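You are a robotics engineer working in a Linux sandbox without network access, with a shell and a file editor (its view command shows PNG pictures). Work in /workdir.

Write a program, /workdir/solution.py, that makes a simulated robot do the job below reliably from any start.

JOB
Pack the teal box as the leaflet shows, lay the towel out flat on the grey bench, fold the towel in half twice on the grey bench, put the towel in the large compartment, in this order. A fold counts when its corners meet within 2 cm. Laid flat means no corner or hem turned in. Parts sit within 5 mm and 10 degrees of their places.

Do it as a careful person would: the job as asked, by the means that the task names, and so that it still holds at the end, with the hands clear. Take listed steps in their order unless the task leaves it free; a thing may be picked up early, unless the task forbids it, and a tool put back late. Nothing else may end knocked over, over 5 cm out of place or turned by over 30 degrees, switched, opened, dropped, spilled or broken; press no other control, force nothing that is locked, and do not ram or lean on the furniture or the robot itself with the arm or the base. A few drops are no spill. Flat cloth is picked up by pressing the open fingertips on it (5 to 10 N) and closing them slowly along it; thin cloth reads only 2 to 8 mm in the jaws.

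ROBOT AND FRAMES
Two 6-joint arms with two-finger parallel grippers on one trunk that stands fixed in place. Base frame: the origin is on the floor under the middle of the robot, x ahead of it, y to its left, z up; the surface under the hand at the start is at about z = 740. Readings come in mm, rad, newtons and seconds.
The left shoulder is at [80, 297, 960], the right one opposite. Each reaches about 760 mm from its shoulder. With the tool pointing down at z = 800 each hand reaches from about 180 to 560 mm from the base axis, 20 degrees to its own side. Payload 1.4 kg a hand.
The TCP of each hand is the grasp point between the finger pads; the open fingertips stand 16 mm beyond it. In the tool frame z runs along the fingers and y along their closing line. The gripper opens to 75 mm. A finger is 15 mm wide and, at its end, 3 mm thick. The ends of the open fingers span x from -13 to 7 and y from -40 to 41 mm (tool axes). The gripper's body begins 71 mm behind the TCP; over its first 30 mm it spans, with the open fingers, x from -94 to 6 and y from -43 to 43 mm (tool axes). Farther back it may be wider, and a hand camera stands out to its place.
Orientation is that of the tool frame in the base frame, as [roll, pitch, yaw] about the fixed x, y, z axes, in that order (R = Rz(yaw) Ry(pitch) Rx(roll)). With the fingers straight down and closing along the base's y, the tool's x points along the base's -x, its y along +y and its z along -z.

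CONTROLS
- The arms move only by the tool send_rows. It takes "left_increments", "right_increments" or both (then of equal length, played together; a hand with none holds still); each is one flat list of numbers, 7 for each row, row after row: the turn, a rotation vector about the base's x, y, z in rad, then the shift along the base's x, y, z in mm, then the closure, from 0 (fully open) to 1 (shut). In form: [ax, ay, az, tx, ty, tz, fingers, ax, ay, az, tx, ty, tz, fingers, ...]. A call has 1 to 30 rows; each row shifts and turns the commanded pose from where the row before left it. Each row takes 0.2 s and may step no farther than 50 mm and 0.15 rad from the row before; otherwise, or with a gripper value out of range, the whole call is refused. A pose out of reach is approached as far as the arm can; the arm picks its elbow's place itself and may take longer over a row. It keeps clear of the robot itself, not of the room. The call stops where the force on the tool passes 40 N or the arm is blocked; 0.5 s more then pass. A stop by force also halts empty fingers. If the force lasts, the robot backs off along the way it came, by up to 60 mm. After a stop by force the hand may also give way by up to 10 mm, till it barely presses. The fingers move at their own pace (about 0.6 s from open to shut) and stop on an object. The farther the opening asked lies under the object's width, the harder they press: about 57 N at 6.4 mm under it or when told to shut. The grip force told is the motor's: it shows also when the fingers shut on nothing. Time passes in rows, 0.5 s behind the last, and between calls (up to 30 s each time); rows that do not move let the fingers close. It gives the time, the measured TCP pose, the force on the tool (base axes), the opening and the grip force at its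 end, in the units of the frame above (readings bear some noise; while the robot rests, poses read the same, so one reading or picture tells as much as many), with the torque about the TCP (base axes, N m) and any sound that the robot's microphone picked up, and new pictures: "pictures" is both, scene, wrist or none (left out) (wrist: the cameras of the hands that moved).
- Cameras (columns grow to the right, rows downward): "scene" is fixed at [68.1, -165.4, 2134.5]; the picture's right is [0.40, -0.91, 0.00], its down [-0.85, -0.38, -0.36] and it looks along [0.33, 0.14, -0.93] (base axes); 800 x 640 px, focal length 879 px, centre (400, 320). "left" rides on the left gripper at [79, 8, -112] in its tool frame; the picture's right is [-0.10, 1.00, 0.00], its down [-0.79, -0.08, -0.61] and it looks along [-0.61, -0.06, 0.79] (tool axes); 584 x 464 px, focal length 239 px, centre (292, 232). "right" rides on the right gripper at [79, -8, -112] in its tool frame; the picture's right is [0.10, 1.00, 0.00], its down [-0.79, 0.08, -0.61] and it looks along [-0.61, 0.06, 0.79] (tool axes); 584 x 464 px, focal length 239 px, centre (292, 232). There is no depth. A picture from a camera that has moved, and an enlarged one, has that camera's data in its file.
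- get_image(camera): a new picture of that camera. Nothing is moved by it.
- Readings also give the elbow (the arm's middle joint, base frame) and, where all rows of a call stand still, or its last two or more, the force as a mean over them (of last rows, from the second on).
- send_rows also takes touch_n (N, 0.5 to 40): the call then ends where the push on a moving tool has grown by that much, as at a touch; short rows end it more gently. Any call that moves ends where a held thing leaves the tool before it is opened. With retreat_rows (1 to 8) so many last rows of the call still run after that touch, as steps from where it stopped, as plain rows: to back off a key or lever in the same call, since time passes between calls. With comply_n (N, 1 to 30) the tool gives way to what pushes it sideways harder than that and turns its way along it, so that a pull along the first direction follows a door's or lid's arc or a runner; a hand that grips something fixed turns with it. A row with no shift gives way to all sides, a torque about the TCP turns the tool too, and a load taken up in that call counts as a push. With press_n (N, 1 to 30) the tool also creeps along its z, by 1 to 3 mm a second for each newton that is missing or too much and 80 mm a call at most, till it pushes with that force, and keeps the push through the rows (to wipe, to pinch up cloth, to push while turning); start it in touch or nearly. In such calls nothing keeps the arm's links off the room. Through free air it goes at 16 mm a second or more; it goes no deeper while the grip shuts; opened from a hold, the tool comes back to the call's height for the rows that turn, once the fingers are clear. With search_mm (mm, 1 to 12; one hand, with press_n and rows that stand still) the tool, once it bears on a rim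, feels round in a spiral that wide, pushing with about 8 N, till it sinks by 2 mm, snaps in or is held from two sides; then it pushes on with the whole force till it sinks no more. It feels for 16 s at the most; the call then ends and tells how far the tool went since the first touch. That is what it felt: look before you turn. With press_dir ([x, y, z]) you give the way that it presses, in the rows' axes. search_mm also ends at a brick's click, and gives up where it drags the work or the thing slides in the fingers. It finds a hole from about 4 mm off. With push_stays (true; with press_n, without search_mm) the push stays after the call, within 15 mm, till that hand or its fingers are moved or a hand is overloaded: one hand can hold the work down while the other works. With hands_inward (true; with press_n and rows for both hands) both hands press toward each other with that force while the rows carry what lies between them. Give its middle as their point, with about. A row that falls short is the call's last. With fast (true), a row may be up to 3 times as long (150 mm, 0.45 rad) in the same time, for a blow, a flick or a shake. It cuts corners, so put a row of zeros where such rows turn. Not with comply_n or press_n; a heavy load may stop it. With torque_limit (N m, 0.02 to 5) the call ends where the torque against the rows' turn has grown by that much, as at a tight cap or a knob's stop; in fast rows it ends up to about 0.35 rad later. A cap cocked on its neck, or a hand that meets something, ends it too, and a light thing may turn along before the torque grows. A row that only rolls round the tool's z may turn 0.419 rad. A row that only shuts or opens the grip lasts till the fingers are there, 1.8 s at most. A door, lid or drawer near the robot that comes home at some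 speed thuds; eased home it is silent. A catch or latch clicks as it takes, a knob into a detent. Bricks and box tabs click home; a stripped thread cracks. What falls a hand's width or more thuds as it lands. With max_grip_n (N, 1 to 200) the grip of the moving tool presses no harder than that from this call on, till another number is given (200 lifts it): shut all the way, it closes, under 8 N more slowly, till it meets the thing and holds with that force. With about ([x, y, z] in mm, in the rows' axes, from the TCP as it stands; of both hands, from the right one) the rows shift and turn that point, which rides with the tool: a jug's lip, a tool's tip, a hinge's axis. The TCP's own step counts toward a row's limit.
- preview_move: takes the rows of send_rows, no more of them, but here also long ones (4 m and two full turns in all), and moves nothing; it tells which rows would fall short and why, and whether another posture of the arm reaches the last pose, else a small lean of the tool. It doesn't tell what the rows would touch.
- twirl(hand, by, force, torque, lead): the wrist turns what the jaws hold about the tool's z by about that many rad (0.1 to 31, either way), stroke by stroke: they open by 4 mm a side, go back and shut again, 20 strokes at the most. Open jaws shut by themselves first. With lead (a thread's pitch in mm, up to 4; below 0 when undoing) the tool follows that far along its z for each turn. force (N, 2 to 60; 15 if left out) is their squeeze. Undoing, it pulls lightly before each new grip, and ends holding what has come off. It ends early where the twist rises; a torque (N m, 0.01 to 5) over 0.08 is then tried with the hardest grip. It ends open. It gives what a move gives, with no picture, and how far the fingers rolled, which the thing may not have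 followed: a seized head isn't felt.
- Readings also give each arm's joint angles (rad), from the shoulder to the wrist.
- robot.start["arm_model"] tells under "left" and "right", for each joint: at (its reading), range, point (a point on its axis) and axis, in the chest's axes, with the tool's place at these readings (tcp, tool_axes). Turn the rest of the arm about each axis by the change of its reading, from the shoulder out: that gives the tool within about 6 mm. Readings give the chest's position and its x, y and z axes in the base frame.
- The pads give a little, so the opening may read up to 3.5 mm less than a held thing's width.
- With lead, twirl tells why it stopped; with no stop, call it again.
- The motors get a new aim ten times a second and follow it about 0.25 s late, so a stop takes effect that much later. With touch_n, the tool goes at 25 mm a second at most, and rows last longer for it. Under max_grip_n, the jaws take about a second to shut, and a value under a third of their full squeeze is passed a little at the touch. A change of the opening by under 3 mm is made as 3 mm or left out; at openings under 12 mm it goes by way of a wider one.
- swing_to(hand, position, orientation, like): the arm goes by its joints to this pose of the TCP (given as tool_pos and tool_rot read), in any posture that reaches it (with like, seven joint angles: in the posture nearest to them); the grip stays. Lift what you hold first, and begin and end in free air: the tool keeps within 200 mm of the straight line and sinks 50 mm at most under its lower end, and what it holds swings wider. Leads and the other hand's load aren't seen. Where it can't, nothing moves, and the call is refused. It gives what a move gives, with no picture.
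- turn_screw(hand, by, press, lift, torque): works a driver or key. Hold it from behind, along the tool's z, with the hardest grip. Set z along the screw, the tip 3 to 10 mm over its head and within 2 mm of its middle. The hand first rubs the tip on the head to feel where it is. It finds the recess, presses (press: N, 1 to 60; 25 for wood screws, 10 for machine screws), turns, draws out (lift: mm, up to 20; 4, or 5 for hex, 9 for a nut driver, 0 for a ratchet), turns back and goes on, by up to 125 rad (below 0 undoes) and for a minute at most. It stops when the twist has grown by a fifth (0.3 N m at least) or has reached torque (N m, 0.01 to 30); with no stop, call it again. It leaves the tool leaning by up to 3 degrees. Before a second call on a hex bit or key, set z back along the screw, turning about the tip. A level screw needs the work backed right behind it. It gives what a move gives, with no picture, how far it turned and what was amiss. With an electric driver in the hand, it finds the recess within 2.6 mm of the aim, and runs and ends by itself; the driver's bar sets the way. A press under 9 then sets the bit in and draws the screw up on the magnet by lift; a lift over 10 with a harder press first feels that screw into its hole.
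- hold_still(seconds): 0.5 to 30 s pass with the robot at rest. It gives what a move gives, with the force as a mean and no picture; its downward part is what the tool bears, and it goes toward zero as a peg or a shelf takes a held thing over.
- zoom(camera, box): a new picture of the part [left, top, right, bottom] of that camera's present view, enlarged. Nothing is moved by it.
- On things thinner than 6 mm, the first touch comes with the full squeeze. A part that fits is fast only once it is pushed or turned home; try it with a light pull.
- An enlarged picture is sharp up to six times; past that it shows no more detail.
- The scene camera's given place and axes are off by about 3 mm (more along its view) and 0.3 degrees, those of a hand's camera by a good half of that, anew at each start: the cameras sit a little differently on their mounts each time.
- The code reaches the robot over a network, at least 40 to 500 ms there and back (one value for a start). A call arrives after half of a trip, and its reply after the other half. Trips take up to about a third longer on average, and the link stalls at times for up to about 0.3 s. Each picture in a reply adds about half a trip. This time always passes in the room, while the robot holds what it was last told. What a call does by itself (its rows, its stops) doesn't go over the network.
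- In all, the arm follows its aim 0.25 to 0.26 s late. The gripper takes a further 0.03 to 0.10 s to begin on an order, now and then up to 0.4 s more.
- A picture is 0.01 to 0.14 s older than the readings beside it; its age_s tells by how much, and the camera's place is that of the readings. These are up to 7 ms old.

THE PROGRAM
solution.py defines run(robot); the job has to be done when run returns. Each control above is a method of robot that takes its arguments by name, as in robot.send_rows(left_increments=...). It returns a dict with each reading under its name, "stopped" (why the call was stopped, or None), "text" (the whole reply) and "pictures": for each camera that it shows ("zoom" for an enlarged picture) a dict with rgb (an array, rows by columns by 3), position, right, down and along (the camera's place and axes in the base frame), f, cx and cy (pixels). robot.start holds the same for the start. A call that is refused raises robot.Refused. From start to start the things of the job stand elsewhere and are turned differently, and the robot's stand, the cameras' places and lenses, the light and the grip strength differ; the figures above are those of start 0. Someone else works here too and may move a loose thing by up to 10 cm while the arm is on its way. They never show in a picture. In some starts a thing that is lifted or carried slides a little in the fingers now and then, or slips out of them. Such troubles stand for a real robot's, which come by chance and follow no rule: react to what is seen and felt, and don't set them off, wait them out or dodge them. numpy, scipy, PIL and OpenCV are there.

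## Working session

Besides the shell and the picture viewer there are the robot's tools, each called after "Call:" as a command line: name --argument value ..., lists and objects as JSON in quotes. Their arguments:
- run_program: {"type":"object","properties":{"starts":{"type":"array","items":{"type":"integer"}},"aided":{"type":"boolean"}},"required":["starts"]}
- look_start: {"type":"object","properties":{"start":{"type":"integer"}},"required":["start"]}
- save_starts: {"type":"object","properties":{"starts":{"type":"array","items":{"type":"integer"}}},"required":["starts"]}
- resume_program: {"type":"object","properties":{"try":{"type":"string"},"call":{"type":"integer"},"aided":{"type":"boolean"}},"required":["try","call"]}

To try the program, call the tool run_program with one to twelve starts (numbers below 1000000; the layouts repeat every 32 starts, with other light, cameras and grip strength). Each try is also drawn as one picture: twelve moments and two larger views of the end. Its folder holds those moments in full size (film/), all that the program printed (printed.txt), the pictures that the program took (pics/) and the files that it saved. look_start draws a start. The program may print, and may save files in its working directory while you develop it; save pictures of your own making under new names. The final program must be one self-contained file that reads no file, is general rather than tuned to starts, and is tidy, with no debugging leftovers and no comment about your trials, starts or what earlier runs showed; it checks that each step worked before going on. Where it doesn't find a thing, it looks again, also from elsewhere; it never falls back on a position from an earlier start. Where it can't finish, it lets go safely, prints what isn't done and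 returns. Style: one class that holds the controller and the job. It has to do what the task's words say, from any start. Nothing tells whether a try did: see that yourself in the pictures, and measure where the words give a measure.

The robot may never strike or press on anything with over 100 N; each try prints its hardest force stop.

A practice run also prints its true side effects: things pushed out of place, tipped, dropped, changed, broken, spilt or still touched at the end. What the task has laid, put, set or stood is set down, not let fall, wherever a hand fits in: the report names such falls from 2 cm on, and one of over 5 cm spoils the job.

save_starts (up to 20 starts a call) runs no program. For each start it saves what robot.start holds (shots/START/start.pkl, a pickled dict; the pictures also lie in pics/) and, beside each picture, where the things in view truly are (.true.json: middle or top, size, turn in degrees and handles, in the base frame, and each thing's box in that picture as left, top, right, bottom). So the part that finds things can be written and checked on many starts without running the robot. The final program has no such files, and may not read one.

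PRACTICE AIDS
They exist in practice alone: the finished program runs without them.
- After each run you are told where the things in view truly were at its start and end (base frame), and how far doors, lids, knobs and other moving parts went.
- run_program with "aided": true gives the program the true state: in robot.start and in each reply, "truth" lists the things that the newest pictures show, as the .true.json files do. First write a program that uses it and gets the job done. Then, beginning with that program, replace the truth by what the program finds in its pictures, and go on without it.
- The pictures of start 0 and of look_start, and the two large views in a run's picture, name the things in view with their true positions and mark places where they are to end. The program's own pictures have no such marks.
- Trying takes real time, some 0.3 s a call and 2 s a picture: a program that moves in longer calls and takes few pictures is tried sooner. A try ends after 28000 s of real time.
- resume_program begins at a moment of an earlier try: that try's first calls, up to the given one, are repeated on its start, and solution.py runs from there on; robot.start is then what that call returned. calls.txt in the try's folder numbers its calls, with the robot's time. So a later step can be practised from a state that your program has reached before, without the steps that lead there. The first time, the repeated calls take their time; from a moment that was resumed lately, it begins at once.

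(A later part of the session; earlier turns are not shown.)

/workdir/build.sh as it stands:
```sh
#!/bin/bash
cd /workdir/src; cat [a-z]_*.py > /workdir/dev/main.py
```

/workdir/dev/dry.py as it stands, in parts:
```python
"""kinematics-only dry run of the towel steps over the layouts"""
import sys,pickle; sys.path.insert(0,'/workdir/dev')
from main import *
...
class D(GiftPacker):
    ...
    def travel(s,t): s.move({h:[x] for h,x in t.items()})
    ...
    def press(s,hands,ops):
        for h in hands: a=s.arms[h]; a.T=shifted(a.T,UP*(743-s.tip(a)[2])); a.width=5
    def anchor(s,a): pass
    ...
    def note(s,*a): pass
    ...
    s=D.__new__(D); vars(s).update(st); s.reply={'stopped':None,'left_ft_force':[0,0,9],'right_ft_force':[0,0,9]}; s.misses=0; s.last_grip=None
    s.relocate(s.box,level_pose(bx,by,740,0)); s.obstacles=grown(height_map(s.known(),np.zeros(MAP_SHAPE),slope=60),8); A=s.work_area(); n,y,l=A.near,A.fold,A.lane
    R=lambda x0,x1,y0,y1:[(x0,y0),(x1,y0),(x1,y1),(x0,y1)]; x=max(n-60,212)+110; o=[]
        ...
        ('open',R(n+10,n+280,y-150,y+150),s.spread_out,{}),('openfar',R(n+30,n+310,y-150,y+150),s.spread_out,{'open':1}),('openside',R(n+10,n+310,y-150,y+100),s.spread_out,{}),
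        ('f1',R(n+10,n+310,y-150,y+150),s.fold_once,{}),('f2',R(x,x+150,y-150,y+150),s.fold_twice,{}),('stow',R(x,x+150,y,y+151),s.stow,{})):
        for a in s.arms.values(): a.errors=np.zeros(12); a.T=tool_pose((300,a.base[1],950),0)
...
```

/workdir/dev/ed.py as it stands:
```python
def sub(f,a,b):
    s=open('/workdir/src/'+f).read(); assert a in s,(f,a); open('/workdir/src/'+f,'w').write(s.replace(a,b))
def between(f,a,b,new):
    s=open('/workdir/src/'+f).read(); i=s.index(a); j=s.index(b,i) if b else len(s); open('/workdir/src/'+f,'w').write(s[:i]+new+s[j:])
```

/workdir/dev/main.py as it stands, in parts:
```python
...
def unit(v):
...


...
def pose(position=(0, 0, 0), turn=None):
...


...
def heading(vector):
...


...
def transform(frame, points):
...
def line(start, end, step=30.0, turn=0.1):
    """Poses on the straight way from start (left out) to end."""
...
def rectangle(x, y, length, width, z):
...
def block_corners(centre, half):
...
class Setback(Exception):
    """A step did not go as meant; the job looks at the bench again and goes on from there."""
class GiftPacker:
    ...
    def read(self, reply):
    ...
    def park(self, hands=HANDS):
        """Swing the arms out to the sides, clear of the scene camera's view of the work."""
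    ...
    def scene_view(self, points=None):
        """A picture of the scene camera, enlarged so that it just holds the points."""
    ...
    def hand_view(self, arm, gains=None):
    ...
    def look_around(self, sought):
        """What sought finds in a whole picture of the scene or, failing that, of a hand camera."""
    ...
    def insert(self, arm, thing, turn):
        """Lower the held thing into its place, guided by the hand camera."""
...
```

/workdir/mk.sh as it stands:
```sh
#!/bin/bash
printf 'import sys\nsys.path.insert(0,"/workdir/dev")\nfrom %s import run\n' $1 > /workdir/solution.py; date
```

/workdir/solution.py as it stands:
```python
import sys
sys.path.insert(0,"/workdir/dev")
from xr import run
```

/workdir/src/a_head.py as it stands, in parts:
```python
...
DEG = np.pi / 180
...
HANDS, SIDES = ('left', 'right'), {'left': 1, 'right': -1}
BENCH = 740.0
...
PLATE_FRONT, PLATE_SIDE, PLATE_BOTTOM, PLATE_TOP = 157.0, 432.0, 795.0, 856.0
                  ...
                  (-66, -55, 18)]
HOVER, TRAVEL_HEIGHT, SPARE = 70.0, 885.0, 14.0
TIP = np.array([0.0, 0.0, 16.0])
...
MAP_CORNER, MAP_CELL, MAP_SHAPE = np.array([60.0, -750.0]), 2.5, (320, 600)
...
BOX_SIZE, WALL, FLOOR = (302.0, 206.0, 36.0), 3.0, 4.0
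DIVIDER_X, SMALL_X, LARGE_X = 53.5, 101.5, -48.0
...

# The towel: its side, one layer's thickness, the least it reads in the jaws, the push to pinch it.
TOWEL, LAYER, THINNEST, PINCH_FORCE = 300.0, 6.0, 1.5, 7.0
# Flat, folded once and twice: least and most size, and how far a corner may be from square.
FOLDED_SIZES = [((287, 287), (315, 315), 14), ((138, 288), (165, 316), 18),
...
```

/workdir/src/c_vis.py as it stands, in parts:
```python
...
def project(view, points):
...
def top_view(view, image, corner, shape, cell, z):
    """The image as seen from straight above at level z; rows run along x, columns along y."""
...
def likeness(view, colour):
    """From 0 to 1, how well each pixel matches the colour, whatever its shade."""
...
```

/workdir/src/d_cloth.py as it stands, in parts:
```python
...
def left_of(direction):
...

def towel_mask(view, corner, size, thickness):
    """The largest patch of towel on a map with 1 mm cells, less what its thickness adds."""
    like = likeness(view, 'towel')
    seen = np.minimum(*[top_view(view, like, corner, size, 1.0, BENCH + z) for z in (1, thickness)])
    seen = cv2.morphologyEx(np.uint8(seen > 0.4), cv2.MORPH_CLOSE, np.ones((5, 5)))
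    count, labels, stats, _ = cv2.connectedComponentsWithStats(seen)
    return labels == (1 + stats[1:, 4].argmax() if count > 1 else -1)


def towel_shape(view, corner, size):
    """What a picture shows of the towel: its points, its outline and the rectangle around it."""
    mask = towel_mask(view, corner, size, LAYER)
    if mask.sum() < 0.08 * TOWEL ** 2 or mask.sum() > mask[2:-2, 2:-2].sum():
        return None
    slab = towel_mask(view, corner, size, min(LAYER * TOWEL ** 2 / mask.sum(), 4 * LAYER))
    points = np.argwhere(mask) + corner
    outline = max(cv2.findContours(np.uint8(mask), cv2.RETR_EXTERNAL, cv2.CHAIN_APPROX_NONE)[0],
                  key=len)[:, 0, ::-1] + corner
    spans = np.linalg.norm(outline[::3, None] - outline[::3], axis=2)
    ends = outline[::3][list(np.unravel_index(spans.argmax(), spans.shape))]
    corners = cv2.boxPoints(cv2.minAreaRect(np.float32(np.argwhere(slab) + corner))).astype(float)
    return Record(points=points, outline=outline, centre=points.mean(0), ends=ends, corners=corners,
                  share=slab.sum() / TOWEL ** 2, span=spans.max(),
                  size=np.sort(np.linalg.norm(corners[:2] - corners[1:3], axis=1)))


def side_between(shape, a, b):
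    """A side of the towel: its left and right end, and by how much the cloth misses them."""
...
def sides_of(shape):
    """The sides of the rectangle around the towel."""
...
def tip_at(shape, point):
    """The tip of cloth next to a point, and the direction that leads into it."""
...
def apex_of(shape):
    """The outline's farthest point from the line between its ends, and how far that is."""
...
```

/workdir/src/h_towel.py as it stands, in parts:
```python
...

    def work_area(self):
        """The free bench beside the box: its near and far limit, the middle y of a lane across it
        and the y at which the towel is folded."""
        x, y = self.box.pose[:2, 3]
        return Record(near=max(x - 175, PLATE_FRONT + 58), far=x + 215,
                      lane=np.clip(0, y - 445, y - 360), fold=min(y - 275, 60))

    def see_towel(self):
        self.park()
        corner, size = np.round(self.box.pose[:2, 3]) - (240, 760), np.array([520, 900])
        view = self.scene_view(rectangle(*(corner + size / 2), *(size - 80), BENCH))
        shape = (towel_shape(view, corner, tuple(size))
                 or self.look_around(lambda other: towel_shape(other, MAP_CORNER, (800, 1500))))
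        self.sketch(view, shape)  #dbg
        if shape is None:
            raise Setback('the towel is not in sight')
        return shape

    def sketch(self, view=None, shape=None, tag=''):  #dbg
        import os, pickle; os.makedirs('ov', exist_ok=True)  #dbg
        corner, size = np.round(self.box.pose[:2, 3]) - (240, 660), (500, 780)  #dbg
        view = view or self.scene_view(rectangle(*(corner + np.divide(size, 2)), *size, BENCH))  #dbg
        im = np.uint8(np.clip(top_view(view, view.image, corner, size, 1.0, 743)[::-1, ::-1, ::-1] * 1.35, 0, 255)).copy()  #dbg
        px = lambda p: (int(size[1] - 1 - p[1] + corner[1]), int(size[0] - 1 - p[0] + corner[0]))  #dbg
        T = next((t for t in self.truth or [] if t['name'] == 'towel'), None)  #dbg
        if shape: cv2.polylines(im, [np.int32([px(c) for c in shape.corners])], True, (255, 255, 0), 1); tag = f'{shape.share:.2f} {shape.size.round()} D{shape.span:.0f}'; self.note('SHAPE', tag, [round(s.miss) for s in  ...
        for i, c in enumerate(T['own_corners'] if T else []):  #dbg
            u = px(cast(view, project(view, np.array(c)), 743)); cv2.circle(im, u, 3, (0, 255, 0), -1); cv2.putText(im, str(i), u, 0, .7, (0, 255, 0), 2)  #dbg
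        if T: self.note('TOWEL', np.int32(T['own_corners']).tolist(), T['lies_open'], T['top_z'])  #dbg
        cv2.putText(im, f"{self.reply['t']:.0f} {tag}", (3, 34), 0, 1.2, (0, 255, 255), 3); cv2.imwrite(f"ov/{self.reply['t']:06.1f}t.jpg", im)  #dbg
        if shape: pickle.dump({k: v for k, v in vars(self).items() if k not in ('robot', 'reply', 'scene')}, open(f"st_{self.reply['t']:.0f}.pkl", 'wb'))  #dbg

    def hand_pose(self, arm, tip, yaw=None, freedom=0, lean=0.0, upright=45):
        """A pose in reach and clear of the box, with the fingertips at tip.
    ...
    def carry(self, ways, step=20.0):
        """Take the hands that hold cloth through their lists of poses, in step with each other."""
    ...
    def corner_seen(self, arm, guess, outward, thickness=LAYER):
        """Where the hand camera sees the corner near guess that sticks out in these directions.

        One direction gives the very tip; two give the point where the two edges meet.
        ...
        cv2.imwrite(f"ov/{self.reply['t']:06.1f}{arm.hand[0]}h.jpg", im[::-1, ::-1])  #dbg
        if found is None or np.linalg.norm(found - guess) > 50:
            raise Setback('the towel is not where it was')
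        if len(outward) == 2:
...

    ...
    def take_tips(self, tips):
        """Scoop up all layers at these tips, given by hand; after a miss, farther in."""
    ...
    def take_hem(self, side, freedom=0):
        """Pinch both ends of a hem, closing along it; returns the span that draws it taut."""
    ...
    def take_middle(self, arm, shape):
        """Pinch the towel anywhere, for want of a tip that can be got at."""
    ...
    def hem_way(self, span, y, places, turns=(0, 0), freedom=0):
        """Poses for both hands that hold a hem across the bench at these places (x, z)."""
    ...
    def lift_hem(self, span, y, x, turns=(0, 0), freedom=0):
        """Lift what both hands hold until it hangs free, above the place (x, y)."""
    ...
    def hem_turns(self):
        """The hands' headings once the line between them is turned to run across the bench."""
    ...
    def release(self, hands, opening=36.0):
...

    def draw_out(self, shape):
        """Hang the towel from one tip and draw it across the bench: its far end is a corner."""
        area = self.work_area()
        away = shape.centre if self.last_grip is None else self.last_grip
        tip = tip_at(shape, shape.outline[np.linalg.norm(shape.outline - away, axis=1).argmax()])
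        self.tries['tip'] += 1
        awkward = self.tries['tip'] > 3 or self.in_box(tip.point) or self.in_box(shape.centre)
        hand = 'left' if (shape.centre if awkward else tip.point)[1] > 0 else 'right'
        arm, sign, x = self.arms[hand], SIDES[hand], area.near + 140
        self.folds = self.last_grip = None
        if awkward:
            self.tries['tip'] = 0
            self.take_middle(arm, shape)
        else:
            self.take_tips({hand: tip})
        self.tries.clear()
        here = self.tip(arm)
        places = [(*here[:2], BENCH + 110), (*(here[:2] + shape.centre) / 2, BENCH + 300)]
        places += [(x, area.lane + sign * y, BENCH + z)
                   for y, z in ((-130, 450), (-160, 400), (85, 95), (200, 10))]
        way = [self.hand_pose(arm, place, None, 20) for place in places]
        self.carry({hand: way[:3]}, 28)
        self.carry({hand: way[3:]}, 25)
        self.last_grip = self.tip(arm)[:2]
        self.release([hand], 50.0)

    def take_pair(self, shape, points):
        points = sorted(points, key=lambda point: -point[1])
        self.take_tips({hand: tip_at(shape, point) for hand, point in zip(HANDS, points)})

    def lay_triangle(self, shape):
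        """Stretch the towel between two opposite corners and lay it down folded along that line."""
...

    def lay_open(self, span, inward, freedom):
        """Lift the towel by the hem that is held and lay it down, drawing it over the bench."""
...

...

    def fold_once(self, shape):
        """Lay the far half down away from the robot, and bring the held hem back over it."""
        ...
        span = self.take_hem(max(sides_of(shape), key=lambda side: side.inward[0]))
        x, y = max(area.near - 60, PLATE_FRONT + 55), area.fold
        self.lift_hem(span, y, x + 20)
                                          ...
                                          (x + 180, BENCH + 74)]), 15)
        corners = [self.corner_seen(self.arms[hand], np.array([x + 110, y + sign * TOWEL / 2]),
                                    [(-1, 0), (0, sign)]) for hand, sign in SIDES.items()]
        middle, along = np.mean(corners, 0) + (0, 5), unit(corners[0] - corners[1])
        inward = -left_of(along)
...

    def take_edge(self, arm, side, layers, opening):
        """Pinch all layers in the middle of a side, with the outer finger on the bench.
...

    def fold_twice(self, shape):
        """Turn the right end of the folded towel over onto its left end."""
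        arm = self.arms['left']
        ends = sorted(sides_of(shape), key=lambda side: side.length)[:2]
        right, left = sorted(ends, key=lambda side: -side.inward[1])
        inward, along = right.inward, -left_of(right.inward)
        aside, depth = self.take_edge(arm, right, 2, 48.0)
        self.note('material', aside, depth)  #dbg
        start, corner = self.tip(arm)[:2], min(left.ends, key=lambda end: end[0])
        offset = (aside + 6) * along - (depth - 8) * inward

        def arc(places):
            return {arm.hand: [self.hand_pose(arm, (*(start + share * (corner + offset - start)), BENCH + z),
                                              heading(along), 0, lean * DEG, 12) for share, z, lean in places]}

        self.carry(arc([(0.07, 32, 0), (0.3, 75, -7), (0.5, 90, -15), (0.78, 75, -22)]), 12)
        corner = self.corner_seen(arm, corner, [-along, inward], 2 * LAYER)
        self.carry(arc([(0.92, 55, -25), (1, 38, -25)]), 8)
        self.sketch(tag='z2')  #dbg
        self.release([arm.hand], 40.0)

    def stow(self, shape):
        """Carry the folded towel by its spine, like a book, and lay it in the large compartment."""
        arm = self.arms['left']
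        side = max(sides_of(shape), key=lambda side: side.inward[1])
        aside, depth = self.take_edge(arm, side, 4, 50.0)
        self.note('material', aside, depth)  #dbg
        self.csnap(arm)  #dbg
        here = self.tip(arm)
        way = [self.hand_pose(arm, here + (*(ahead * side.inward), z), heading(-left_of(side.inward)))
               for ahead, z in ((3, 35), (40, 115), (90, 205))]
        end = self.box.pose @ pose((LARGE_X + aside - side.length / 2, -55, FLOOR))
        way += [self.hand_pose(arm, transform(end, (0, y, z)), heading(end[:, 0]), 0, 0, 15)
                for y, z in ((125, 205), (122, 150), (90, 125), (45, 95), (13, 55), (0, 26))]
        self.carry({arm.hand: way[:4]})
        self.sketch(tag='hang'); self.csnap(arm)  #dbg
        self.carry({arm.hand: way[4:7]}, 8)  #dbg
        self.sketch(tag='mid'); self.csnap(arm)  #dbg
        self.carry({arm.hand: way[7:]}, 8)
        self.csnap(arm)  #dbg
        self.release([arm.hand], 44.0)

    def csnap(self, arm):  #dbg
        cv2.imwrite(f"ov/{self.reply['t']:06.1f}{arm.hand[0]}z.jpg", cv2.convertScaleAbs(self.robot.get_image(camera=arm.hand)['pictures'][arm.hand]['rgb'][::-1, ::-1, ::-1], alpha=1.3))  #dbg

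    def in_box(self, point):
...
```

```bash
cd /workdir; cp -r src /tmp/src_040; python - <<'E'
import sys; sys.path.insert(0,'/workdir/dev')
from ed import *
H='h_towel.py'
between(H,"    def work_area(self):","    def sketch(",'''    def work_area(self):
        """The free bench beside the box: its near and far limit, and the middle y of a lane."""
        x, y = self.box.pose[:2, 3]
        return Record(near=max(x - 175, PLATE_FRONT + 58), far=x + 215,
                      lane=np.clip(0, y - 465, y - 360))

    def see_towel(self):
        """The towel's shape. To a slanting scene camera raised cloth looks larger than it is, so
        a hand camera then looks from above as well."""
        self.park()
        area, above = self.work_area(), None
        middle = np.array([area.near + 150, area.lane, BENCH])
        if unit(self.scene.pose[:3, 3] - middle)[2] < 0.85:
            arm = self.arms['right' if self.scene.pose[1, 3] > area.lane else 'left']
            self.travel({arm.hand: self.hand_pose(arm, middle + (-60, 0.3 * arm.base[1], 340), 0, 20,
                                                  upright=10)})
            above = self.hand_view(arm, arm.gains)
            self.csnap(arm)  #dbg
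            self.park()
        corner, size = np.round(self.box.pose[:2, 3]) - (240, 760), np.array([520, 900])
        view = self.scene_view(rectangle(*(corner + size / 2), *(size - 80), BENCH))
        shape = (towel_shape(view, corner, tuple(size), above)
                 or self.look_around(lambda other: towel_shape(other, MAP_CORNER, (800, 1500))))
        self.sketch(view, shape)  #dbg
        if shape is None:
            raise Setback('the towel is not in sight')
        return shape

''')
between('d_cloth.py',"def towel_mask(","    points = np.argwhere(mask)",'''def towel_mask(view, corner, size, thickness):
    """The largest patch of towel on a map with 1 mm cells, less what its thickness adds."""
    like = likeness(view, 'towel')
    seen = np.minimum(*[top_view(view, like, corner, size, 1.0, BENCH + z) for z in (1, thickness)])
    seen = cv2.morphologyEx(np.uint8(seen > 0.4), cv2.MORPH_CLOSE, np.ones((5, 5)))
    count, labels, stats, _ = cv2.connectedComponentsWithStats(seen)
    return labels == (1 + stats[1:, 4].argmax() if count > 1 else -1)


def bare_bench(view, corner, size):
    """The cells of such a map that a hand camera sees to be well clear of the towel."""
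    bare = np.float32((likeness(view, 'towel') < 0.2) & (view.image.mean(2) > 60))
    for frame, centre, half in view.riders:
        pixels = project(view, transform(view.pose @ frame, block_corners(centre, half)))
        cv2.fillConvexPoly(bare, cv2.convexHull(np.int32(pixels)), 0)
    return top_view(view, cv2.erode(bare, np.ones((9, 9))), corner, size, 1.0, BENCH + 3) > 0.5


def towel_shape(view, corner, size, above=None):
    """What a picture shows of the towel: its points, its outline and the rectangle around it."""
    possible = True if above is None else ~bare_bench(above, corner, size)
    mask = towel_mask(view, corner, size, LAYER) & possible
    if mask.sum() < 0.08 * TOWEL ** 2 or mask.sum() > mask[2:-2, 2:-2].sum():
        return None
    slab = mask & towel_mask(view, corner, size, min(LAYER * TOWEL ** 2 / mask.sum(), 4 * LAYER))
''')
between(H,"    def draw_out(self, shape):","    def take_pair(",'''    def draw_out(self, shape):
        """Hang the towel from one tip and draw it across the bench: its far end is a corner."""
        area = self.work_area()
        away = shape.centre if self.last_grip is None else self.last_grip
        tip = tip_at(shape, shape.outline[np.linalg.norm(shape.outline - away, axis=1).argmax()])
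        self.tries['tip'] += 1
        awkward = self.tries['tip'] > 3 or self.in_box(tip.point) or self.in_box(shape.centre)
        hand = 'left' if (shape.centre if awkward else tip.point)[1] > area.lane / 2 else 'right'
        arm, sign, x = self.arms[hand], SIDES[hand], area.near + 120
        self.folds = self.last_grip = None
        if awkward:
            self.tries['tip'] = 0
            self.take_middle(arm, shape)
        else:
            self.take_tips({hand: tip})
        self.tries.clear()
        reach = np.sqrt(HIGH_REACH ** 2 - (x - arm.base[0]) ** 2)
        start = area.lane - sign * min(235, reach - abs(arm.base[1] - area.lane))
        end, here = area.lane + sign * 215, self.tip(arm)
        places = [(*here[:2], BENCH + 110), (*(here[:2] + shape.centre) / 2, BENCH + 300)]
        places += [(x, start + share * (end - start), BENCH + z) for share, z in (
            (0.02, 440), (0.02, 412), (0.27, 365), (0.6, 220), (0.88, 60), (1, 10))]
        way = [self.hand_pose(arm, place, None, 20) for place in places]
        self.carry({hand: way[:3]}, 28)
        self.carry({hand: way[3:]}, 25)
        self.last_grip = self.tip(arm)[:2]
        self.release([hand], 50.0)

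''')
sub('a_head.py',"HOVER, TRAVEL_HEIGHT, SPARE = 70.0, 885.0, 14.0","HOVER, TRAVEL_HEIGHT, SPARE, HIGH_REACH = 70.0, 885.0, 14.0, 670.0")
sub('a_head.py',"# Flat, folded once","""# Laying it down by a hem: the share of the way gone, and the hem's height.
LAYING = [(0.0, 320), (0.05, 305), (0.23, 275), (0.46, 200), (0.71, 105), (0.88, 42), (0.96, 20),
          (1.0, 11)]
# Flat, folded once""")
between(H,"    def lay_open(","    def fold_once(",'''    def lay_open(self, span, inward, freedom, comb=False):
        """Lift the towel by the hem that is held and lay it down, drawing it over the bench.

        To comb it, it is first drawn the other way, face down, so that a flap on top falls open.
        """
        area, turns = self.work_area(), self.hem_turns()
        ways = [(min(area.near + 335, area.far - 20), area.near + 12),
                (max(area.near - 25, PLATE_FRONT + 60), min(area.near + 312, area.far - 25))]
        if left_of(inward) @ np.subtract(*map(self.tip, self.arms.values()))[:2] < 0:
            ways.reverse()
        laying, combing = ([(start + share * (end - start), BENCH + z) for share, z in LAYING]
                           for start, end in ways)
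        places = combing[:6] + [(combing[6][0], BENCH + 150)] + laying if comb else laying
        self.lift_hem(span, area.lane, places[0][0], turns, freedom)
        if comb: self.sketch(tag='hang'); self.carry(self.hem_way(span, area.lane, places[1:6], turns, freedom), 18); self.sketch(tag='comb'); places = places[5:]  #dbg
        self.carry(self.hem_way(span, area.lane, places[1:], turns, freedom), 18)
        self.release(HANDS)

    def open_triangle(self, shape, apex):
        """Take a side of the triangle by its very edge, so as to catch one layer at the apex."""
        sides = [side_between(shape, end, apex) for end in shape.ends]
        sides.sort(key=lambda side: abs(side.length - TOWEL) - 100 * abs(side.inward[0]))
        side = sides[self.tries['triangle'] % 2 if abs(sides[1].inward[0]) > 0.55 else 0]
        self.tries['triangle'] += 1
        span = self.take_hem(side, 20)
        if self.arms[HANDS[np.linalg.norm(side.ends - apex, axis=1).argmin()]].width > TWO_LAYERS:
            raise Setback('the fingers caught two layers')
        self.lay_open(span, side.inward, 20, comb=True)

    def spread_out(self, shape):
        """Take the towel one step nearer to lying flat."""
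        apex, height = apex_of(shape)
        tries, mostly_open = self.tries, shape.share > 0.68
        stretched = shape.span > 375 and not mostly_open
        if mostly_open and tries['open'] < 5:
            wanted = (1, -1)[tries['open'] % 3 == 1]
            side = min((side for side in sides_of(shape) if abs(side.inward[0]) > 0.6),
                       key=lambda side: side.miss - 14 * wanted * side.inward[0])
            tries['open'] += 1
            self.note('ACT', 'open%d%s' % (np.sign(side.inward[0]), 'p' * (side.miss >= 22)))  #dbg
            if side.miss < 22:
                self.lay_open(self.take_hem(side, 20), side.inward, 20, comb=shape.share < 0.8)
            else:
                self.take_pair(shape, side.ends)
                self.lay_open(264, side.inward, 180, comb=shape.share < 0.8)
        elif stretched and height > 160 and tries['triangle'] < 4:
            self.note('ACT', 'tri')  #dbg
            self.open_triangle(shape, apex)
        elif (stretched and np.ptp(shape.ends[:, 1]) > 200 and tries['diagonal'] < 2
              and tries['triangle'] < 2):
            tries['diagonal'] += 1
            self.note('ACT', 'diag')  #dbg
            self.lay_triangle(shape)
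        else:
            self.note('ACT', 'draw')  #dbg
            self.draw_out(shape)

''')
sub('a_head.py',"""# The towel: its side, one layer's thickness, the least it reads in the jaws, the push to pinch it.
TOWEL, LAYER, THINNEST, PINCH_FORCE = 300.0, 6.0, 1.5, 7.0""","""# The towel: its side, one layer's thickness, what it reads in the jaws, the push to pinch it.
TOWEL, LAYER, THINNEST, TWO_LAYERS, PINCH_FORCE = 300.0, 6.0, 1.5, 6.3, 7.0""")
between(H,"        x, y = max(area.near - 60, PLATE_FRONT + 55), area.fold","        corners = [self.corner_seen",'''        x, y = max(area.near - 60, PLATE_FRONT + 55), area.lane
        self.lift_hem(span, y, x)
        places = [(x + ahead, BENCH + z) for ahead, z in (
            (10, 305), (60, 272), (125, 232), (215, 175), (300, 90), (235, 95), (180, 74))]
        self.carry(self.hem_way(span, y, places), 15)
''')
sub(H,"np.mean(corners, 0) + (0, 5)","np.mean(corners, 0) - (0, 2)")
between(H,"    def fold_twice(","    def csnap(",'''    def fold_twice(self, shape):
        """Turn the left end of the folded towel over onto its right end."""
        arm = self.arms['right']
        ends = sorted(sides_of(shape), key=lambda side: side.length)[:2]
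        left, right = sorted(ends, key=lambda side: side.inward[1])
        inward, along = left.inward, left_of(left.inward)
        aside, depth = self.take_edge(arm, left, 2, 48.0)
        self.note('material', aside, depth)  #dbg
        start, corner = self.tip(arm)[:2], min(right.ends, key=lambda end: end[0])
        offset = (aside + 6) * along - (depth - 3) * inward

        def arc(places):
            return {arm.hand: [self.hand_pose(arm, (*(start + share * (corner + offset - start)), BENCH + z),
                                              heading(along), 0, lean * DEG, 12) for share, z, lean in places]}

        self.carry(arc([(0.07, 32, 0), (0.3, 75, 7), (0.5, 90, 15), (0.78, 75, 22)]), 12)
        corner = self.corner_seen(arm, corner, [-along, inward], 2 * LAYER)
        self.carry(arc([(0.92, 55, 25), (1, 38, 25)]), 8)
        self.release([arm.hand], 40.0)
        outer = self.corner_seen(arm, corner, [-along, inward], 2 * LAYER) - corner
        self.note('OUTER', outer @ along, outer @ inward)  #dbg

    def stow(self, shape):
        """Draw the folded towel by its spine over the box's wall into the large compartment.

        All layers trail taut behind the fingers, so they stay in line.
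        """
        arm = self.arms['left']
        side = min(sides_of(shape), key=lambda side: side.inward[1])
        aside, depth = self.take_edge(arm, side, 4, 50.0)
        self.note('material', aside, depth)  #dbg
        here = self.tip(arm)
        way = [self.hand_pose(arm, here + (*(ahead * side.inward), z), heading(left_of(side.inward)))
               for ahead, z in ((0, 35), (-20, 75))]
        end = self.box.pose @ pose((LARGE_X + aside - side.length / 2, 0, FLOOR))
        way += [self.hand_pose(arm, transform(end, (0, y, z)), heading(end[:, 0]), 0, 0, 15)
                for y, z in ((-190, 95), (-90, 105), (-30, 95), (15, 65), (38, 42), (52, 26))]
        self.carry({arm.hand: way[:4]}, 10); self.sketch(tag='wall'); self.csnap(arm); way = way[4:]  #dbg
        self.carry({arm.hand: way}, 10)
        self.csnap(arm)  #dbg
        self.release([arm.hand], 44.0)

''')
sub(H,"""        if found is None or np.linalg.norm(found - guess) > 50:
""","""        if found is None or len(outward) == 2 and np.linalg.norm(found - guess) > 50:
""")
E
sed -i "s/n,y,l=A.near,A.fold,A.lane/n,y,l=A.near,A.lane,A.lane/; s/R(x,x+150,y,y+151)/R(x,x+150,y-151,y)/" dev/dry.py; ./build.sh; python dev/dry.py
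python - <<'E'
import glob,re,numpy as np
for d in sorted(glob.glob('/workdir/runs/036*')):
    L=open(d+'/log.txt').read().split('\n')
    for a,b in zip(L,L[1:]):
        if ' press ' in a and ' carried ' in b and a.count('[')==2:
            P=[x.split()[3] for x in re.findall(r'\[(.*?)\]',a)]; C=[x.split()[-1] for x in re.findall(r'\[(.*?)\]',b)]
            for p,c in zip(P,C):
                if float(c)>5.4 and d.endswith(('27','30')): print(p,c,end='; ')
E
```

```text
7. 7.; 8.5 7.8; 8. 6.2; 6.5 6.; 7. 5.5; 6.2 5.5; 8.5 6.8; 8.2 7.8; 8.2 7.5; 9.5 6.; 5.8 5.8; 6.5 5.5; 7.8 7.; 7.4 7.; 8.4 7.9; 6.7 6.2; 7.9 7.3; 7. 6.6; 7.1 6.8; 7.1 6.8; 7.1 6.2; Traceback (most recent call last):
  File "/workdir/dev/dry.py", line 35, in <module>
    try: fn(shape(poly)); o.append(f'{name} {s.worst:.0f}/{s.tilt:.0f}')
         ~~^^^^^^^^^^^^^
  File "/workdir/dev/main.py", line 1881, in spread_out
    self.note('ACT', 'open%d%s' % (np.sign(side.inward[0]), 'p' * (side.miss >= 22)))  #dbg
                                                            ~~~~^~~~~~~~~~~~~~~~~~~
TypeError: can't multiply sequence by non-int of type 'numpy.bool'
```

```bash
cd /workdir; sed -i "s/'p' \* (side.miss >= 22)/'p' * int(side.miss >= 22)/" src/h_towel.py; sed -i 's/1.5, 6.3, 7.0/1.5, 6.8, 7.0/' src/a_head.py; ./build.sh; python dev/dry.py
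```

```text
490 280 dragR 12/0 | dragL 10/3 | diag 9/35 | tri 11/30 | tri2 10/25 | open 11/0 | openfar 11/40 | openside 12/0 | f1 12/0 | f2 10/26 | stow 10/26
490 480 dragR 10/0 | dragL 10/0 | diag 9/30 | tri 10/25 | tri2 11/25 | open 11/0 | openfar 9/35 | openside 11/0 | f1 11/0 | f2 8/50 | stow 10/8
440 380 dragR 11/0 | dragL 11/0 | diag 9/15 | tri 9/10 | tri2 11/15 | open 11/0 | openfar 9/20 | openside 11/0 | f1 11/0 | f2 8/41 | stow 12/8
390 280 dragR 13/0 | dragL 10/0 | diag 9/5 | tri 10/5 | tri2 11/5 | open 11/15 | openfar 11/20 | openside 11/15 | f1 10/15 | f2 9/17 | stow 11/18
390 480 dragR 10/0 | dragL 11/0 | diag 11/0 | tri 12/5 | tri2 11/5 | open 12/15 | openfar 10/15 | openside 11/15 | f1 11/15 | f2 8/45 | stow 13/8
340 380 dragR 12/0 | dragL 11/0 | diag 11/0 | tri 11/5 | tri2 11/5 | open 11/15 | openfar 9/10 | openside 11/15 | f1 11/15 | f2 8/41 | stow 12/8
340 430 dragR 12/0 | dragL 11/0 | diag 11/0 | tri 11/5 | tri2 11/5 | open 11/15 | openfar 9/10 | openside 11/15 | f1 11/15 | f2 8/41 | stow 12/8
```

```bash
cd /workdir; python - <<'E'
import sys; sys.path.insert(0,'/workdir/dev')
from ed import *
H='h_towel.py'
between(H,'        """The free bench beside the box: its near',"    def see_towel",'''        """The free bench beside the box: its near and far limit, the middle y of a lane across it
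        and the y at which the towel is laid out and folded."""
        x, y = self.box.pose[:2, 3]
        return Record(near=max(x - 175, PLATE_FRONT + 58), far=x + 215,
                      lane=np.clip(0, y - 465, y - 360), fold=np.clip(-50, y - 510, y - 330))

''')
sub(H,"self.lift_hem(span, area.lane, places[0][0]","self.lift_hem(span, area.fold, places[0][0]")
sub(H,"self.hem_way(span, area.lane, places[1:","self.hem_way(span, area.fold, places[1:")
sub(H,"PLATE_FRONT + 55), area.lane","PLATE_FRONT + 55), area.fold")
E
sed -i "s/n,y,l=A.near,A.lane,A.lane/n,y,l=A.near,A.fold,A.lane/; s/for h in hands: a=s.arms\[h\];/for h in hands: a=s.arms[h]; s.pt=np.arccos(-a.T[2,2])\/DEG;/; s/{s.tilt:.0f}'/{s.pt:.0f}\/{s.tilt:.0f}'/" dev/dry.py; ./build.sh; python dev/dry.py; echo "state='025_start0/st_795.pkl'; steps=4" > dev/xr.txt; ./mk.sh xr
```

```text
490 280 dragR 12/0/0 | dragL 10/0/3 | diag 9/0/35 | tri 11/0/30 | tri2 10/25/25 | open 11/0/0 | openfar 10/30/35 | openside 10/0/0 | f1 11/0/0 | f2 8/31/31 | stow 10/14/18
490 480 dragR 10/0/0 | dragL 10/0/0 | diag 9/0/30 | tri 11/0/25 | tri2 11/25/25 | open 10/0/0 | openfar 10/30/35 | openside 11/0/0 | f1 11/0/0 | f2 8/36/36 | stow 10/14/14
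440 380 dragR 11/0/0 | dragL 11/0/0 | diag 9/0/15 | tri 9/0/10 | tri2 11/15/15 | open 11/0/0 | openfar 9/20/25 | openside 10/0/0 | f1 11/0/0 | f2 10/26/26 | stow 12/11/13
390 280 dragR 13/0/0 | dragL 10/0/0 | diag 9/5/5 | tri 10/5/5 | tri2 11/0/5 | open 10/15/15 | openfar 10/10/15 | openside 11/15/15 | f1 11/15/15 | f2 10/26/26 | stow 12/11/13
390 480 dragR 10/0/0 | dragL 11/0/0 | diag 11/0/0 | tri 11/5/5 | tri2 11/0/5 | open 11/15/15 | openfar 11/10/15 | openside 12/15/15 | f1 11/15/15 | f2 9/31/31 | stow 12/10/8
340 380 dragR 12/0/0 | dragL 11/0/0 | diag 11/0/0 | tri 11/5/5 | tri2 11/0/5 | open 11/15/15 | openfar 10/10/15 | openside 11/15/15 | f1 11/15/15 | f2 10/26/26 | stow 12/11/13
340 430 dragR 12/0/0 | dragL 11/0/0 | diag 11/0/0 | tri 11/5/5 | tri2 11/0/5 | open 11/15/15 | openfar 10/10/15 | openside 11/15/15 | f1 11/15/15 | f2 10/26/26 | stow 12/11/13
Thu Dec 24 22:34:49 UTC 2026
```

Call:
resume_program --try "025_start0" --call 390 --aided true

```text
start 0: the program ran to its end; ended at 926 s after 57 calls; force stops 0; side effects: none; picture: runs/041_start0/film.png
truly, at the start (base frame, mm): foam inlay middle [635.0, 134.0, 750.0], turned 85.0 degrees; orange lotion bottle middle [376.0, 214.0, 772.0], turned 136.0 degrees; blue lotion bottle middle [534.0, 235.0, 772.0], turned -24.0 degrees; green lotion bottle middle [272.0, 22.0, 772.0], turned -104.0 degrees; red lotion bottle middle [483.0, 174.0, 772.0], turned 137.0 degrees; purple wrapped soap middle [333.0, 145.0, 762.0], turned 62.0 degrees; pink wrapped soap middle [491.0, 114.0, 762.0], turned 138.0 degrees; cream wrapped soap middle [290.0, 210.0, 762.0], turned 22.0 degrees; towel middle [428.0, -43.0, 762.0], its own corners [[413.0, 33.0, 766.0], [473.0, -33.0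, 743.0], [455.0, 34.0, 743.0], [333.0, -156.0, 744.0]], 27% lying open; grey bench top [595.0, -230.0, 740.0], turned -90.0 degrees; large compartment top [392.0, 380.0, 744.0], turned -90.0 degrees; teal box middle [440.0, 380.0, 758.0], turned -90.0 degrees; pink sample box middle [445.0, 605.0, 748.0], turned 0.0 degrees; white mailer right inner wall middle [310.0, 621.0, 741.0], turned to 0.0 degrees (shut 90.0, open 0.0)
truly, at the end (base frame, mm): foam inlay middle [538.0, 378.0, 754.0], turned -90.0 degrees; orange lotion bottle middle [559.0, 448.0, 776.0], turned 106.0 degrees; blue lotion bottle middle [560.0, 403.0, 776.0], turned -8.0 degrees; green lotion bottle middle [558.0, 354.0, 776.0], turned 15.0 degrees; red lotion bottle middle [558.0, 308.0, 776.0], turned -177.0 degrees; purple wrapped soap middle [516.0, 441.0, 766.0], turned 90.0 degrees; pink wrapped soap middle [517.0, 378.0, 766.0], turned 90.0 degrees; cream wrapped soap middle [516.0, 315.0, 766.0], turned 90.0 degrees; towel middle [383.0, 378.0, 757.0], its own corners [[310.0, 317.0, 765.0], [310.0, 312.0, 748.0], [309.0, 310.0, 754.0], [312.0, 302.0, 761.0]], 26% lying open; grey bench top [595.0, -230.0, 740.0], turned -90.0 degrees; large compartment top [390.0, 379.0, 744.0], turned -90.0 degrees; white mailer right inner wall middle [310.0, 621.0, 741.0], turned to 0.0 degrees (shut 90.0, open 0.0); white mailer right wall top middle [310.0, 655.0, 741.0], turned to 0.0 degrees (shut 90.0, open 0.0); white mailer right outer wall middle [310.0, 690.0, 741.0], turned to -0.0 degrees (shut 90.0, open 0.0); white mailer right back ear middle [396.0, 700.0, 741.0], turned to 0.0 degrees (shut 90.0, open 0.0); pink sample box middle [445.0, 605.0, 748.0], turned 0.0 degrees
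truly, parts that move: white mailer right inner wall turns from 90 (shut) to 0 (open) degrees: 0 at the start, 0 to 0 on the way, 0 at the end; white mailer right front ear turns from 90 (shut) to 0 (open) degrees: -0 at the start, -0 to -0 on the way, -0 at the end; white mailer right wall top turns from 90 (shut) to 0 (open) degrees: 0 at the start, 0 to 0 on the way, 0 at the end; white mailer right outer wall turns from 90 (shut) to 0 (open) degrees: -0 at the start, -0 to -0 on the way, -0 at the end; white mailer front wall turns from 90 (shut) to 0 (open) degrees: 0 at the start, 0 to 0 on the way, 0 at the end; white mailer right back ear turns from 90 (shut) to 0 (open) degrees: 0 at the start, 0 to 0 on the way, 0 at the end
```

```bash
cd /workdir; d=$(ls -d runs/0* | tail -1); grep -v -E "approach|press" $d/log.txt | cut -c1-170; python dev/fe.py $(basename $d); python dev/om.py $(basename $d) 4 440
```

```text
796 SHAPE 0.93 [292. 297.] D405 [7, 7, 9, 9] 202
796 TOWEL [[558, 124, 743], [557, -173, 747], [272, -164, 744], [277, 124, 748]] 0.97 751.0
796 STEP 0 {0: 1}
803 corner left [274.1 118.2] [ 2.3 -1.5]
803 corner right [ 266.9 -173.7] [-1.   3.6]
825 carried [ 209.6   69.6 1062.4   -2.4  -11.3    2.4    3.5] [ 211.4 -172.6 1062.8   -0.6    8.2    2.8    3.1]
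834 carried [387.5  70.9 808.3  -4.5 -10.   -5.7   3.5] [ 388.1 -171.2  809.7   -3.9    9.6   -4.3    3.1]
834 corner left [330. 100.] [8. 0.]
834 corner right [ 330. -199.] [8. 1.]
839 carried [337.1  69.  761.8   3.1  -5.4   1.8   3.5] [ 336.6 -173.1  761.5    2.6    4.3    1.5    3.1]
848 SHAPE 0.48 [149. 298.] D331 [4, 6, 6, 1] 129
848 TOWEL [[335, 106, 743], [338, -192, 747], [336, -185, 764], [333, 100, 752]] 0.53 764.0
848 STEP 1 {0: 1, 1: 1}
854 corner right [330.9  97. ] [ 2.7 -1. ]
867 material 71.86 34.93
872 carried [ 404.8 -116.2  807.7   -3.2   -3.8   -7.3    5.6]
872 corner right [ 328.  -182.1] [-1.4 17.5]
875 carried [ 405.3 -149.4  777.4   -0.4    0.5   -0.6    5.6]
878 corner right [ 328.1 -191.1] [ 0. -9.]
878 OUTER -0.01 9.02
883 SHAPE 0.24 [146. 152.] D209 [3, 4, 6, 6] 106
883 TOWEL [[337, -172, 761], [334, -175, 744], [332, -172, 749], [335, -185, 756]] 0.26 773.0
883 STEP 2 {0: 1, 1: 1, 2: 1}
890 corner left [329. -41.] [-1. -1.]
902 material 69.94 38.05
913 carried [382.1 279.3 844.5  -1.3  -3.5  -4.4   7.3]
913 TOWEL [[314, 223, 760], [313, 223, 743], [311, 224, 749], [314, 210, 752]] 0.15 868.0
918 carried [381.4 419.1 769.7  -3.3  -5.7  -0.2   7.3]
926 SHAPE 0.23 [146. 147.] D206 [6, 4, 2, 6] 105
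926 TOWEL [[310, 317, 765], [310, 312, 748], [309, 310, 754], [312, 302, 761]] 0.26 778.0
926 STOWED? [[-78.2  68.   70.2 -76. ]
 [-70.8 -73.   73.8  76. ]]
/041_start0 796 F1 top-bottom L (-2,-6) R (-2,7) ['3.5', '3.1'] [] 0.48 [149. 298.] D331 [4, 6, 6, 
            848 F2 (-2,-13) (-5,0) (-3,-3) E13 ['5.6'] ['71.86 34.93'] [] 0.24 [146. 152.] D209 [3, 4, 6, 
            883 ST (2,-15) (-1,-7) (0,-5) E15 ['7.3'] ['69.94 38.05'] [] 0.23 [146. 147.] D206 [6, 4, 2, 
/workdir/runs/041_start0 15
```

View /workdir/dev/t.jpg

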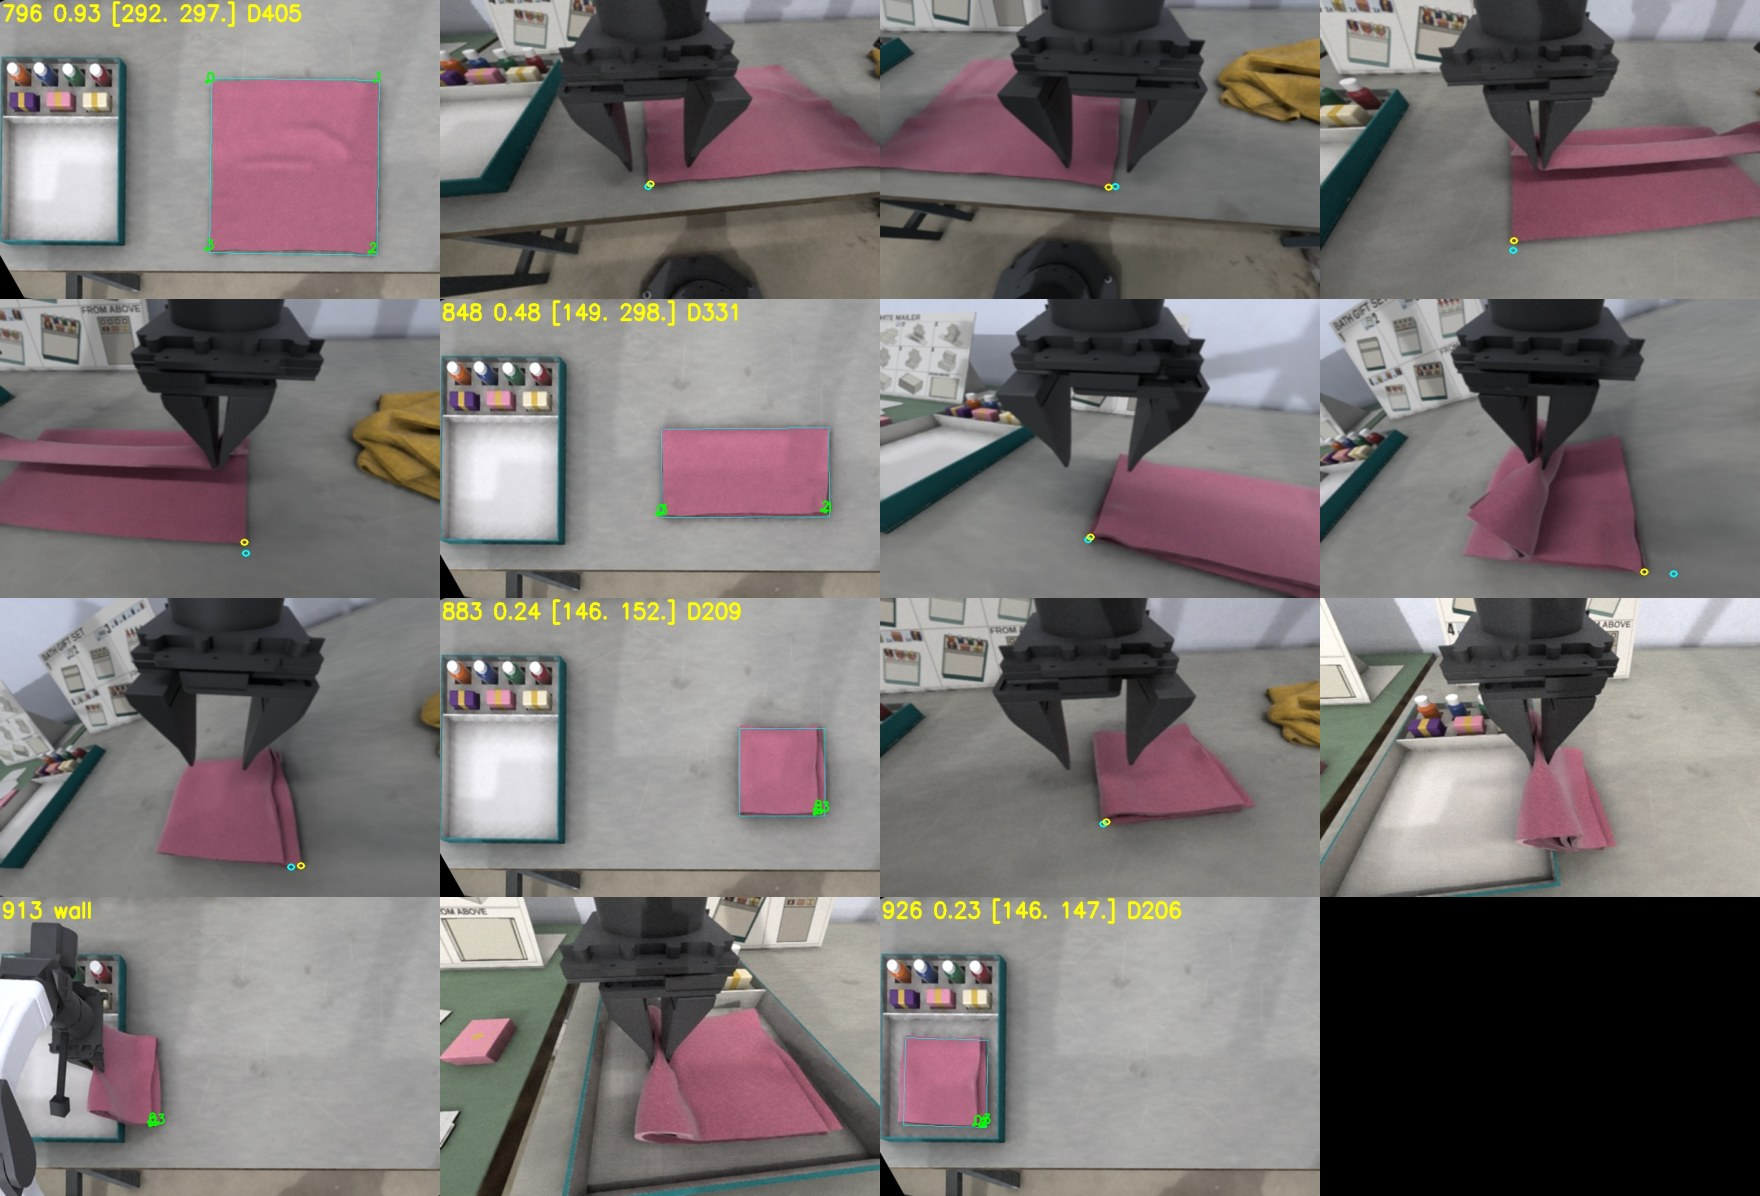

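```bash
cd /workdir; sed -i 's/pose((LARGE_X + aside - side.length \/ 2, 0, FLOOR))/pose((LARGE_X + aside + 5 - side.length \/ 2, 0, FLOOR))/' src/h_towel.py; ./build.sh; echo "state='035_start0/st_664.pkl'; steps=2" > dev/xr.txt; ./mk.sh xr
```

```text
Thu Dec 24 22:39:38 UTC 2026
```

Call:
resume_program --try "035_start0" --call 339 --aided true

```text
start 0: the program ran to its end; ended at 773 s after 39 calls; force stops 0; side effects: none; picture: runs/042_start0/film.png
truly, at the start (base frame, mm): foam inlay middle [635.0, 134.0, 750.0], turned 85.0 degrees; orange lotion bottle middle [376.0, 214.0, 772.0], turned 136.0 degrees; blue lotion bottle middle [534.0, 235.0, 772.0], turned -24.0 degrees; green lotion bottle middle [272.0, 22.0, 772.0], turned -104.0 degrees; red lotion bottle middle [483.0, 174.0, 772.0], turned 137.0 degrees; purple wrapped soap middle [333.0, 145.0, 762.0], turned 62.0 degrees; pink wrapped soap middle [491.0, 114.0, 762.0], turned 138.0 degrees; cream wrapped soap middle [290.0, 210.0, 762.0], turned 22.0 degrees; towel middle [428.0, -43.0, 762.0], its own corners [[413.0, 33.0, 766.0], [473.0, -33.0, 743.0], [455.0, 34.0, 743.0], [333.0, -156.0, 744.0]], 27% lying open; grey bench top [595.0, -230.0, 740.0], turned -90.0 degrees; large compartment top [392.0, 380.0, 744.0], turned -90.0 degrees; teal box middle [440.0, 380.0, 758.0], turned -90.0 degrees; pink sample box middle [445.0, 605.0, 748.0], turned 0.0 degrees; white mailer right inner wall middle [310.0, 621.0, 741.0], turned to 0.0 degrees (shut 90.0, open 0.0)
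truly, at the end (base frame, mm): foam inlay middle [538.0, 378.0, 754.0], turned -90.0 degrees; orange lotion bottle middle [559.0, 448.0, 776.0], turned 106.0 degrees; blue lotion bottle middle [560.0, 402.0, 776.0], turned -8.0 degrees; green lotion bottle middle [558.0, 354.0, 776.0], turned 15.0 degrees; red lotion bottle middle [558.0, 308.0, 776.0], turned -177.0 degrees; purple wrapped soap middle [516.0, 441.0, 766.0], turned 90.0 degrees; pink wrapped soap middle [517.0, 378.0, 766.0], turned 90.0 degrees; cream wrapped soap middle [516.0, 315.0, 766.0], turned 90.0 degrees; towel middle [390.0, -41.0, 746.0], its own corners [[274.0, -184.0, 743.0], [273.0, 91.0, 746.0], [521.0, 109.0, 748.0], [523.0, -186.0, 743.0]], 82% lying open; grey bench top [595.0, -230.0, 740.0], turned -90.0 degrees; large compartment top [390.0, 379.0, 744.0], turned -90.0 degrees; white mailer right inner wall middle [310.0, 621.0, 741.0], turned to 0.0 degrees (shut 90.0, open 0.0); white mailer right wall top middle [310.0, 655.0, 741.0], turned to 0.0 degrees (shut 90.0, open 0.0); white mailer right outer wall middle [310.0, 690.0, 741.0], turned to -0.0 degrees (shut 90.0, open 0.0); white mailer right back ear middle [396.0, 700.0, 741.0], turned to 0.0 degrees (shut 90.0, open 0.0); pink sample box middle [445.0, 605.0, 748.0], turned 0.0 degrees
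truly, parts that move: white mailer right inner wall turns from 90 (shut) to 0 (open) degrees: 0 at the start, 0 to 0 on the way, 0 at the end; white mailer right front ear turns from 90 (shut) to 0 (open) degrees: -0 at the start, -0 to -0 on the way, -0 at the end; white mailer right wall top turns from 90 (shut) to 0 (open) degrees: 0 at the start, 0 to 0 on the way, 0 at the end; white mailer right outer wall turns from 90 (shut) to 0 (open) degrees: -0 at the start, -0 to -0 on the way, -0 at the end; white mailer front wall turns from 90 (shut) to 0 (open) degrees: 0 at the start, 0 to 0 on the way, 0 at the end; white mailer right back ear turns from 90 (shut) to 0 (open) degrees: 0 at the start, 0 to 0 on the way, 0 at the end
```

```bash
cd /workdir; d=$(ls -d runs/0* | tail -1); grep -v -E "approach" $d/log.txt | cut -c1-170; python dev/om.py $(basename $d) 4 400 0 9999 t
```

```text
664 SHAPE 0.53 [282. 316.] D420 [35, 35, 187, 187] 188
664 TOWEL [[372, 3, 743], [553, 221, 744], [418, 6, 748], [571, -202, 744]] 0.56 772.0
664 STEP None {'diagonal': 1, None: 1}
664 ACT tri
671 corner left [551.6 213.2] [2.6 1.2]
671 corner right [366.3  -6.7] [-3.7 -2.7]
681 press [546.8 201.4 743.2  46.2   4.5] [380.    4.3 742.2  45.8   6.1] None
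684 press [546.5 201.6 742.5  46.2   8.3] [380.2   4.2 741.7  45.8   7.8] None
696 press [546.1 197.3 742.6   8.    7.9] [389.3  13.9 741.5   6.3   8. ] None
703 carried [ 234.8   71.5 1065.8   -0.5  -10.5    5.8    3.5] [ 234.4 -172.1 1066.8   -0.9    9.9    6.8    5.2]
703 TOWEL [[234, -167, 1065], [235, 82, 1062], [323, 86, 827], [273, -195, 818]] 0.17 1084.0
710 carried [529.6  72.3 782.6  -2.2  -9.7   0.6   3.1] [ 530.3 -173.3  782.4   -1.5    8.7    0.4    5.2]
710 TOWEL [[533, -165, 783], [529, 80, 781], [402, 97, 743], [380, -193, 743]] 0.7 799.0
721 carried [273.3  72.2 751.1   1.   -9.8   0.1   3.1] [ 271.9 -175.6  749.3   -0.3    6.4   -1.7    5.2]
729 SHAPE 0.80 [256. 303.] D380 [14, 21, 21, 12] 189
729 TOWEL [[272, -182, 743], [275, 97, 743], [503, 109, 747], [530, -187, 743]] 0.82 772.0
729 STEP None {'diagonal': 1, None: 2, 'triangle': 1}
729 ACT open1
736 corner left [266.1  91.9] [ 8.9 -0.2]
736 corner right [ 268.2 -194. ] [-1.7 16.9]
744 press [269.8  75.7 744.   46.2   7.8] [ 270.2 -179.5  742.3   45.8    9.3] None
751 press [272.2  66.2 743.3   8.8   7.5] [ 267.8 -166.6  743.1    6.6    7.7] None
758 carried [ 590.7   68.6 1057.4   -4.6   -9.2   -2.6    5.2] [ 590.5 -169.1 1058.    -4.8    8.7   -2.     5.6]
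764 carried [274.1  69.7 751.2   1.8  -8.1   0.2   4.9] [ 271.9 -171.8  750.5   -0.4    6.    -0.5    5.6]
773 SHAPE 0.81 [253. 301.] D382 [19, 19, 8, 3] 189
773 TOWEL [[274, -184, 743], [273, 91, 746], [521, 109, 748], [523, -186, 743]] 0.82 772.0
/workdir/runs/042_start0 5
```

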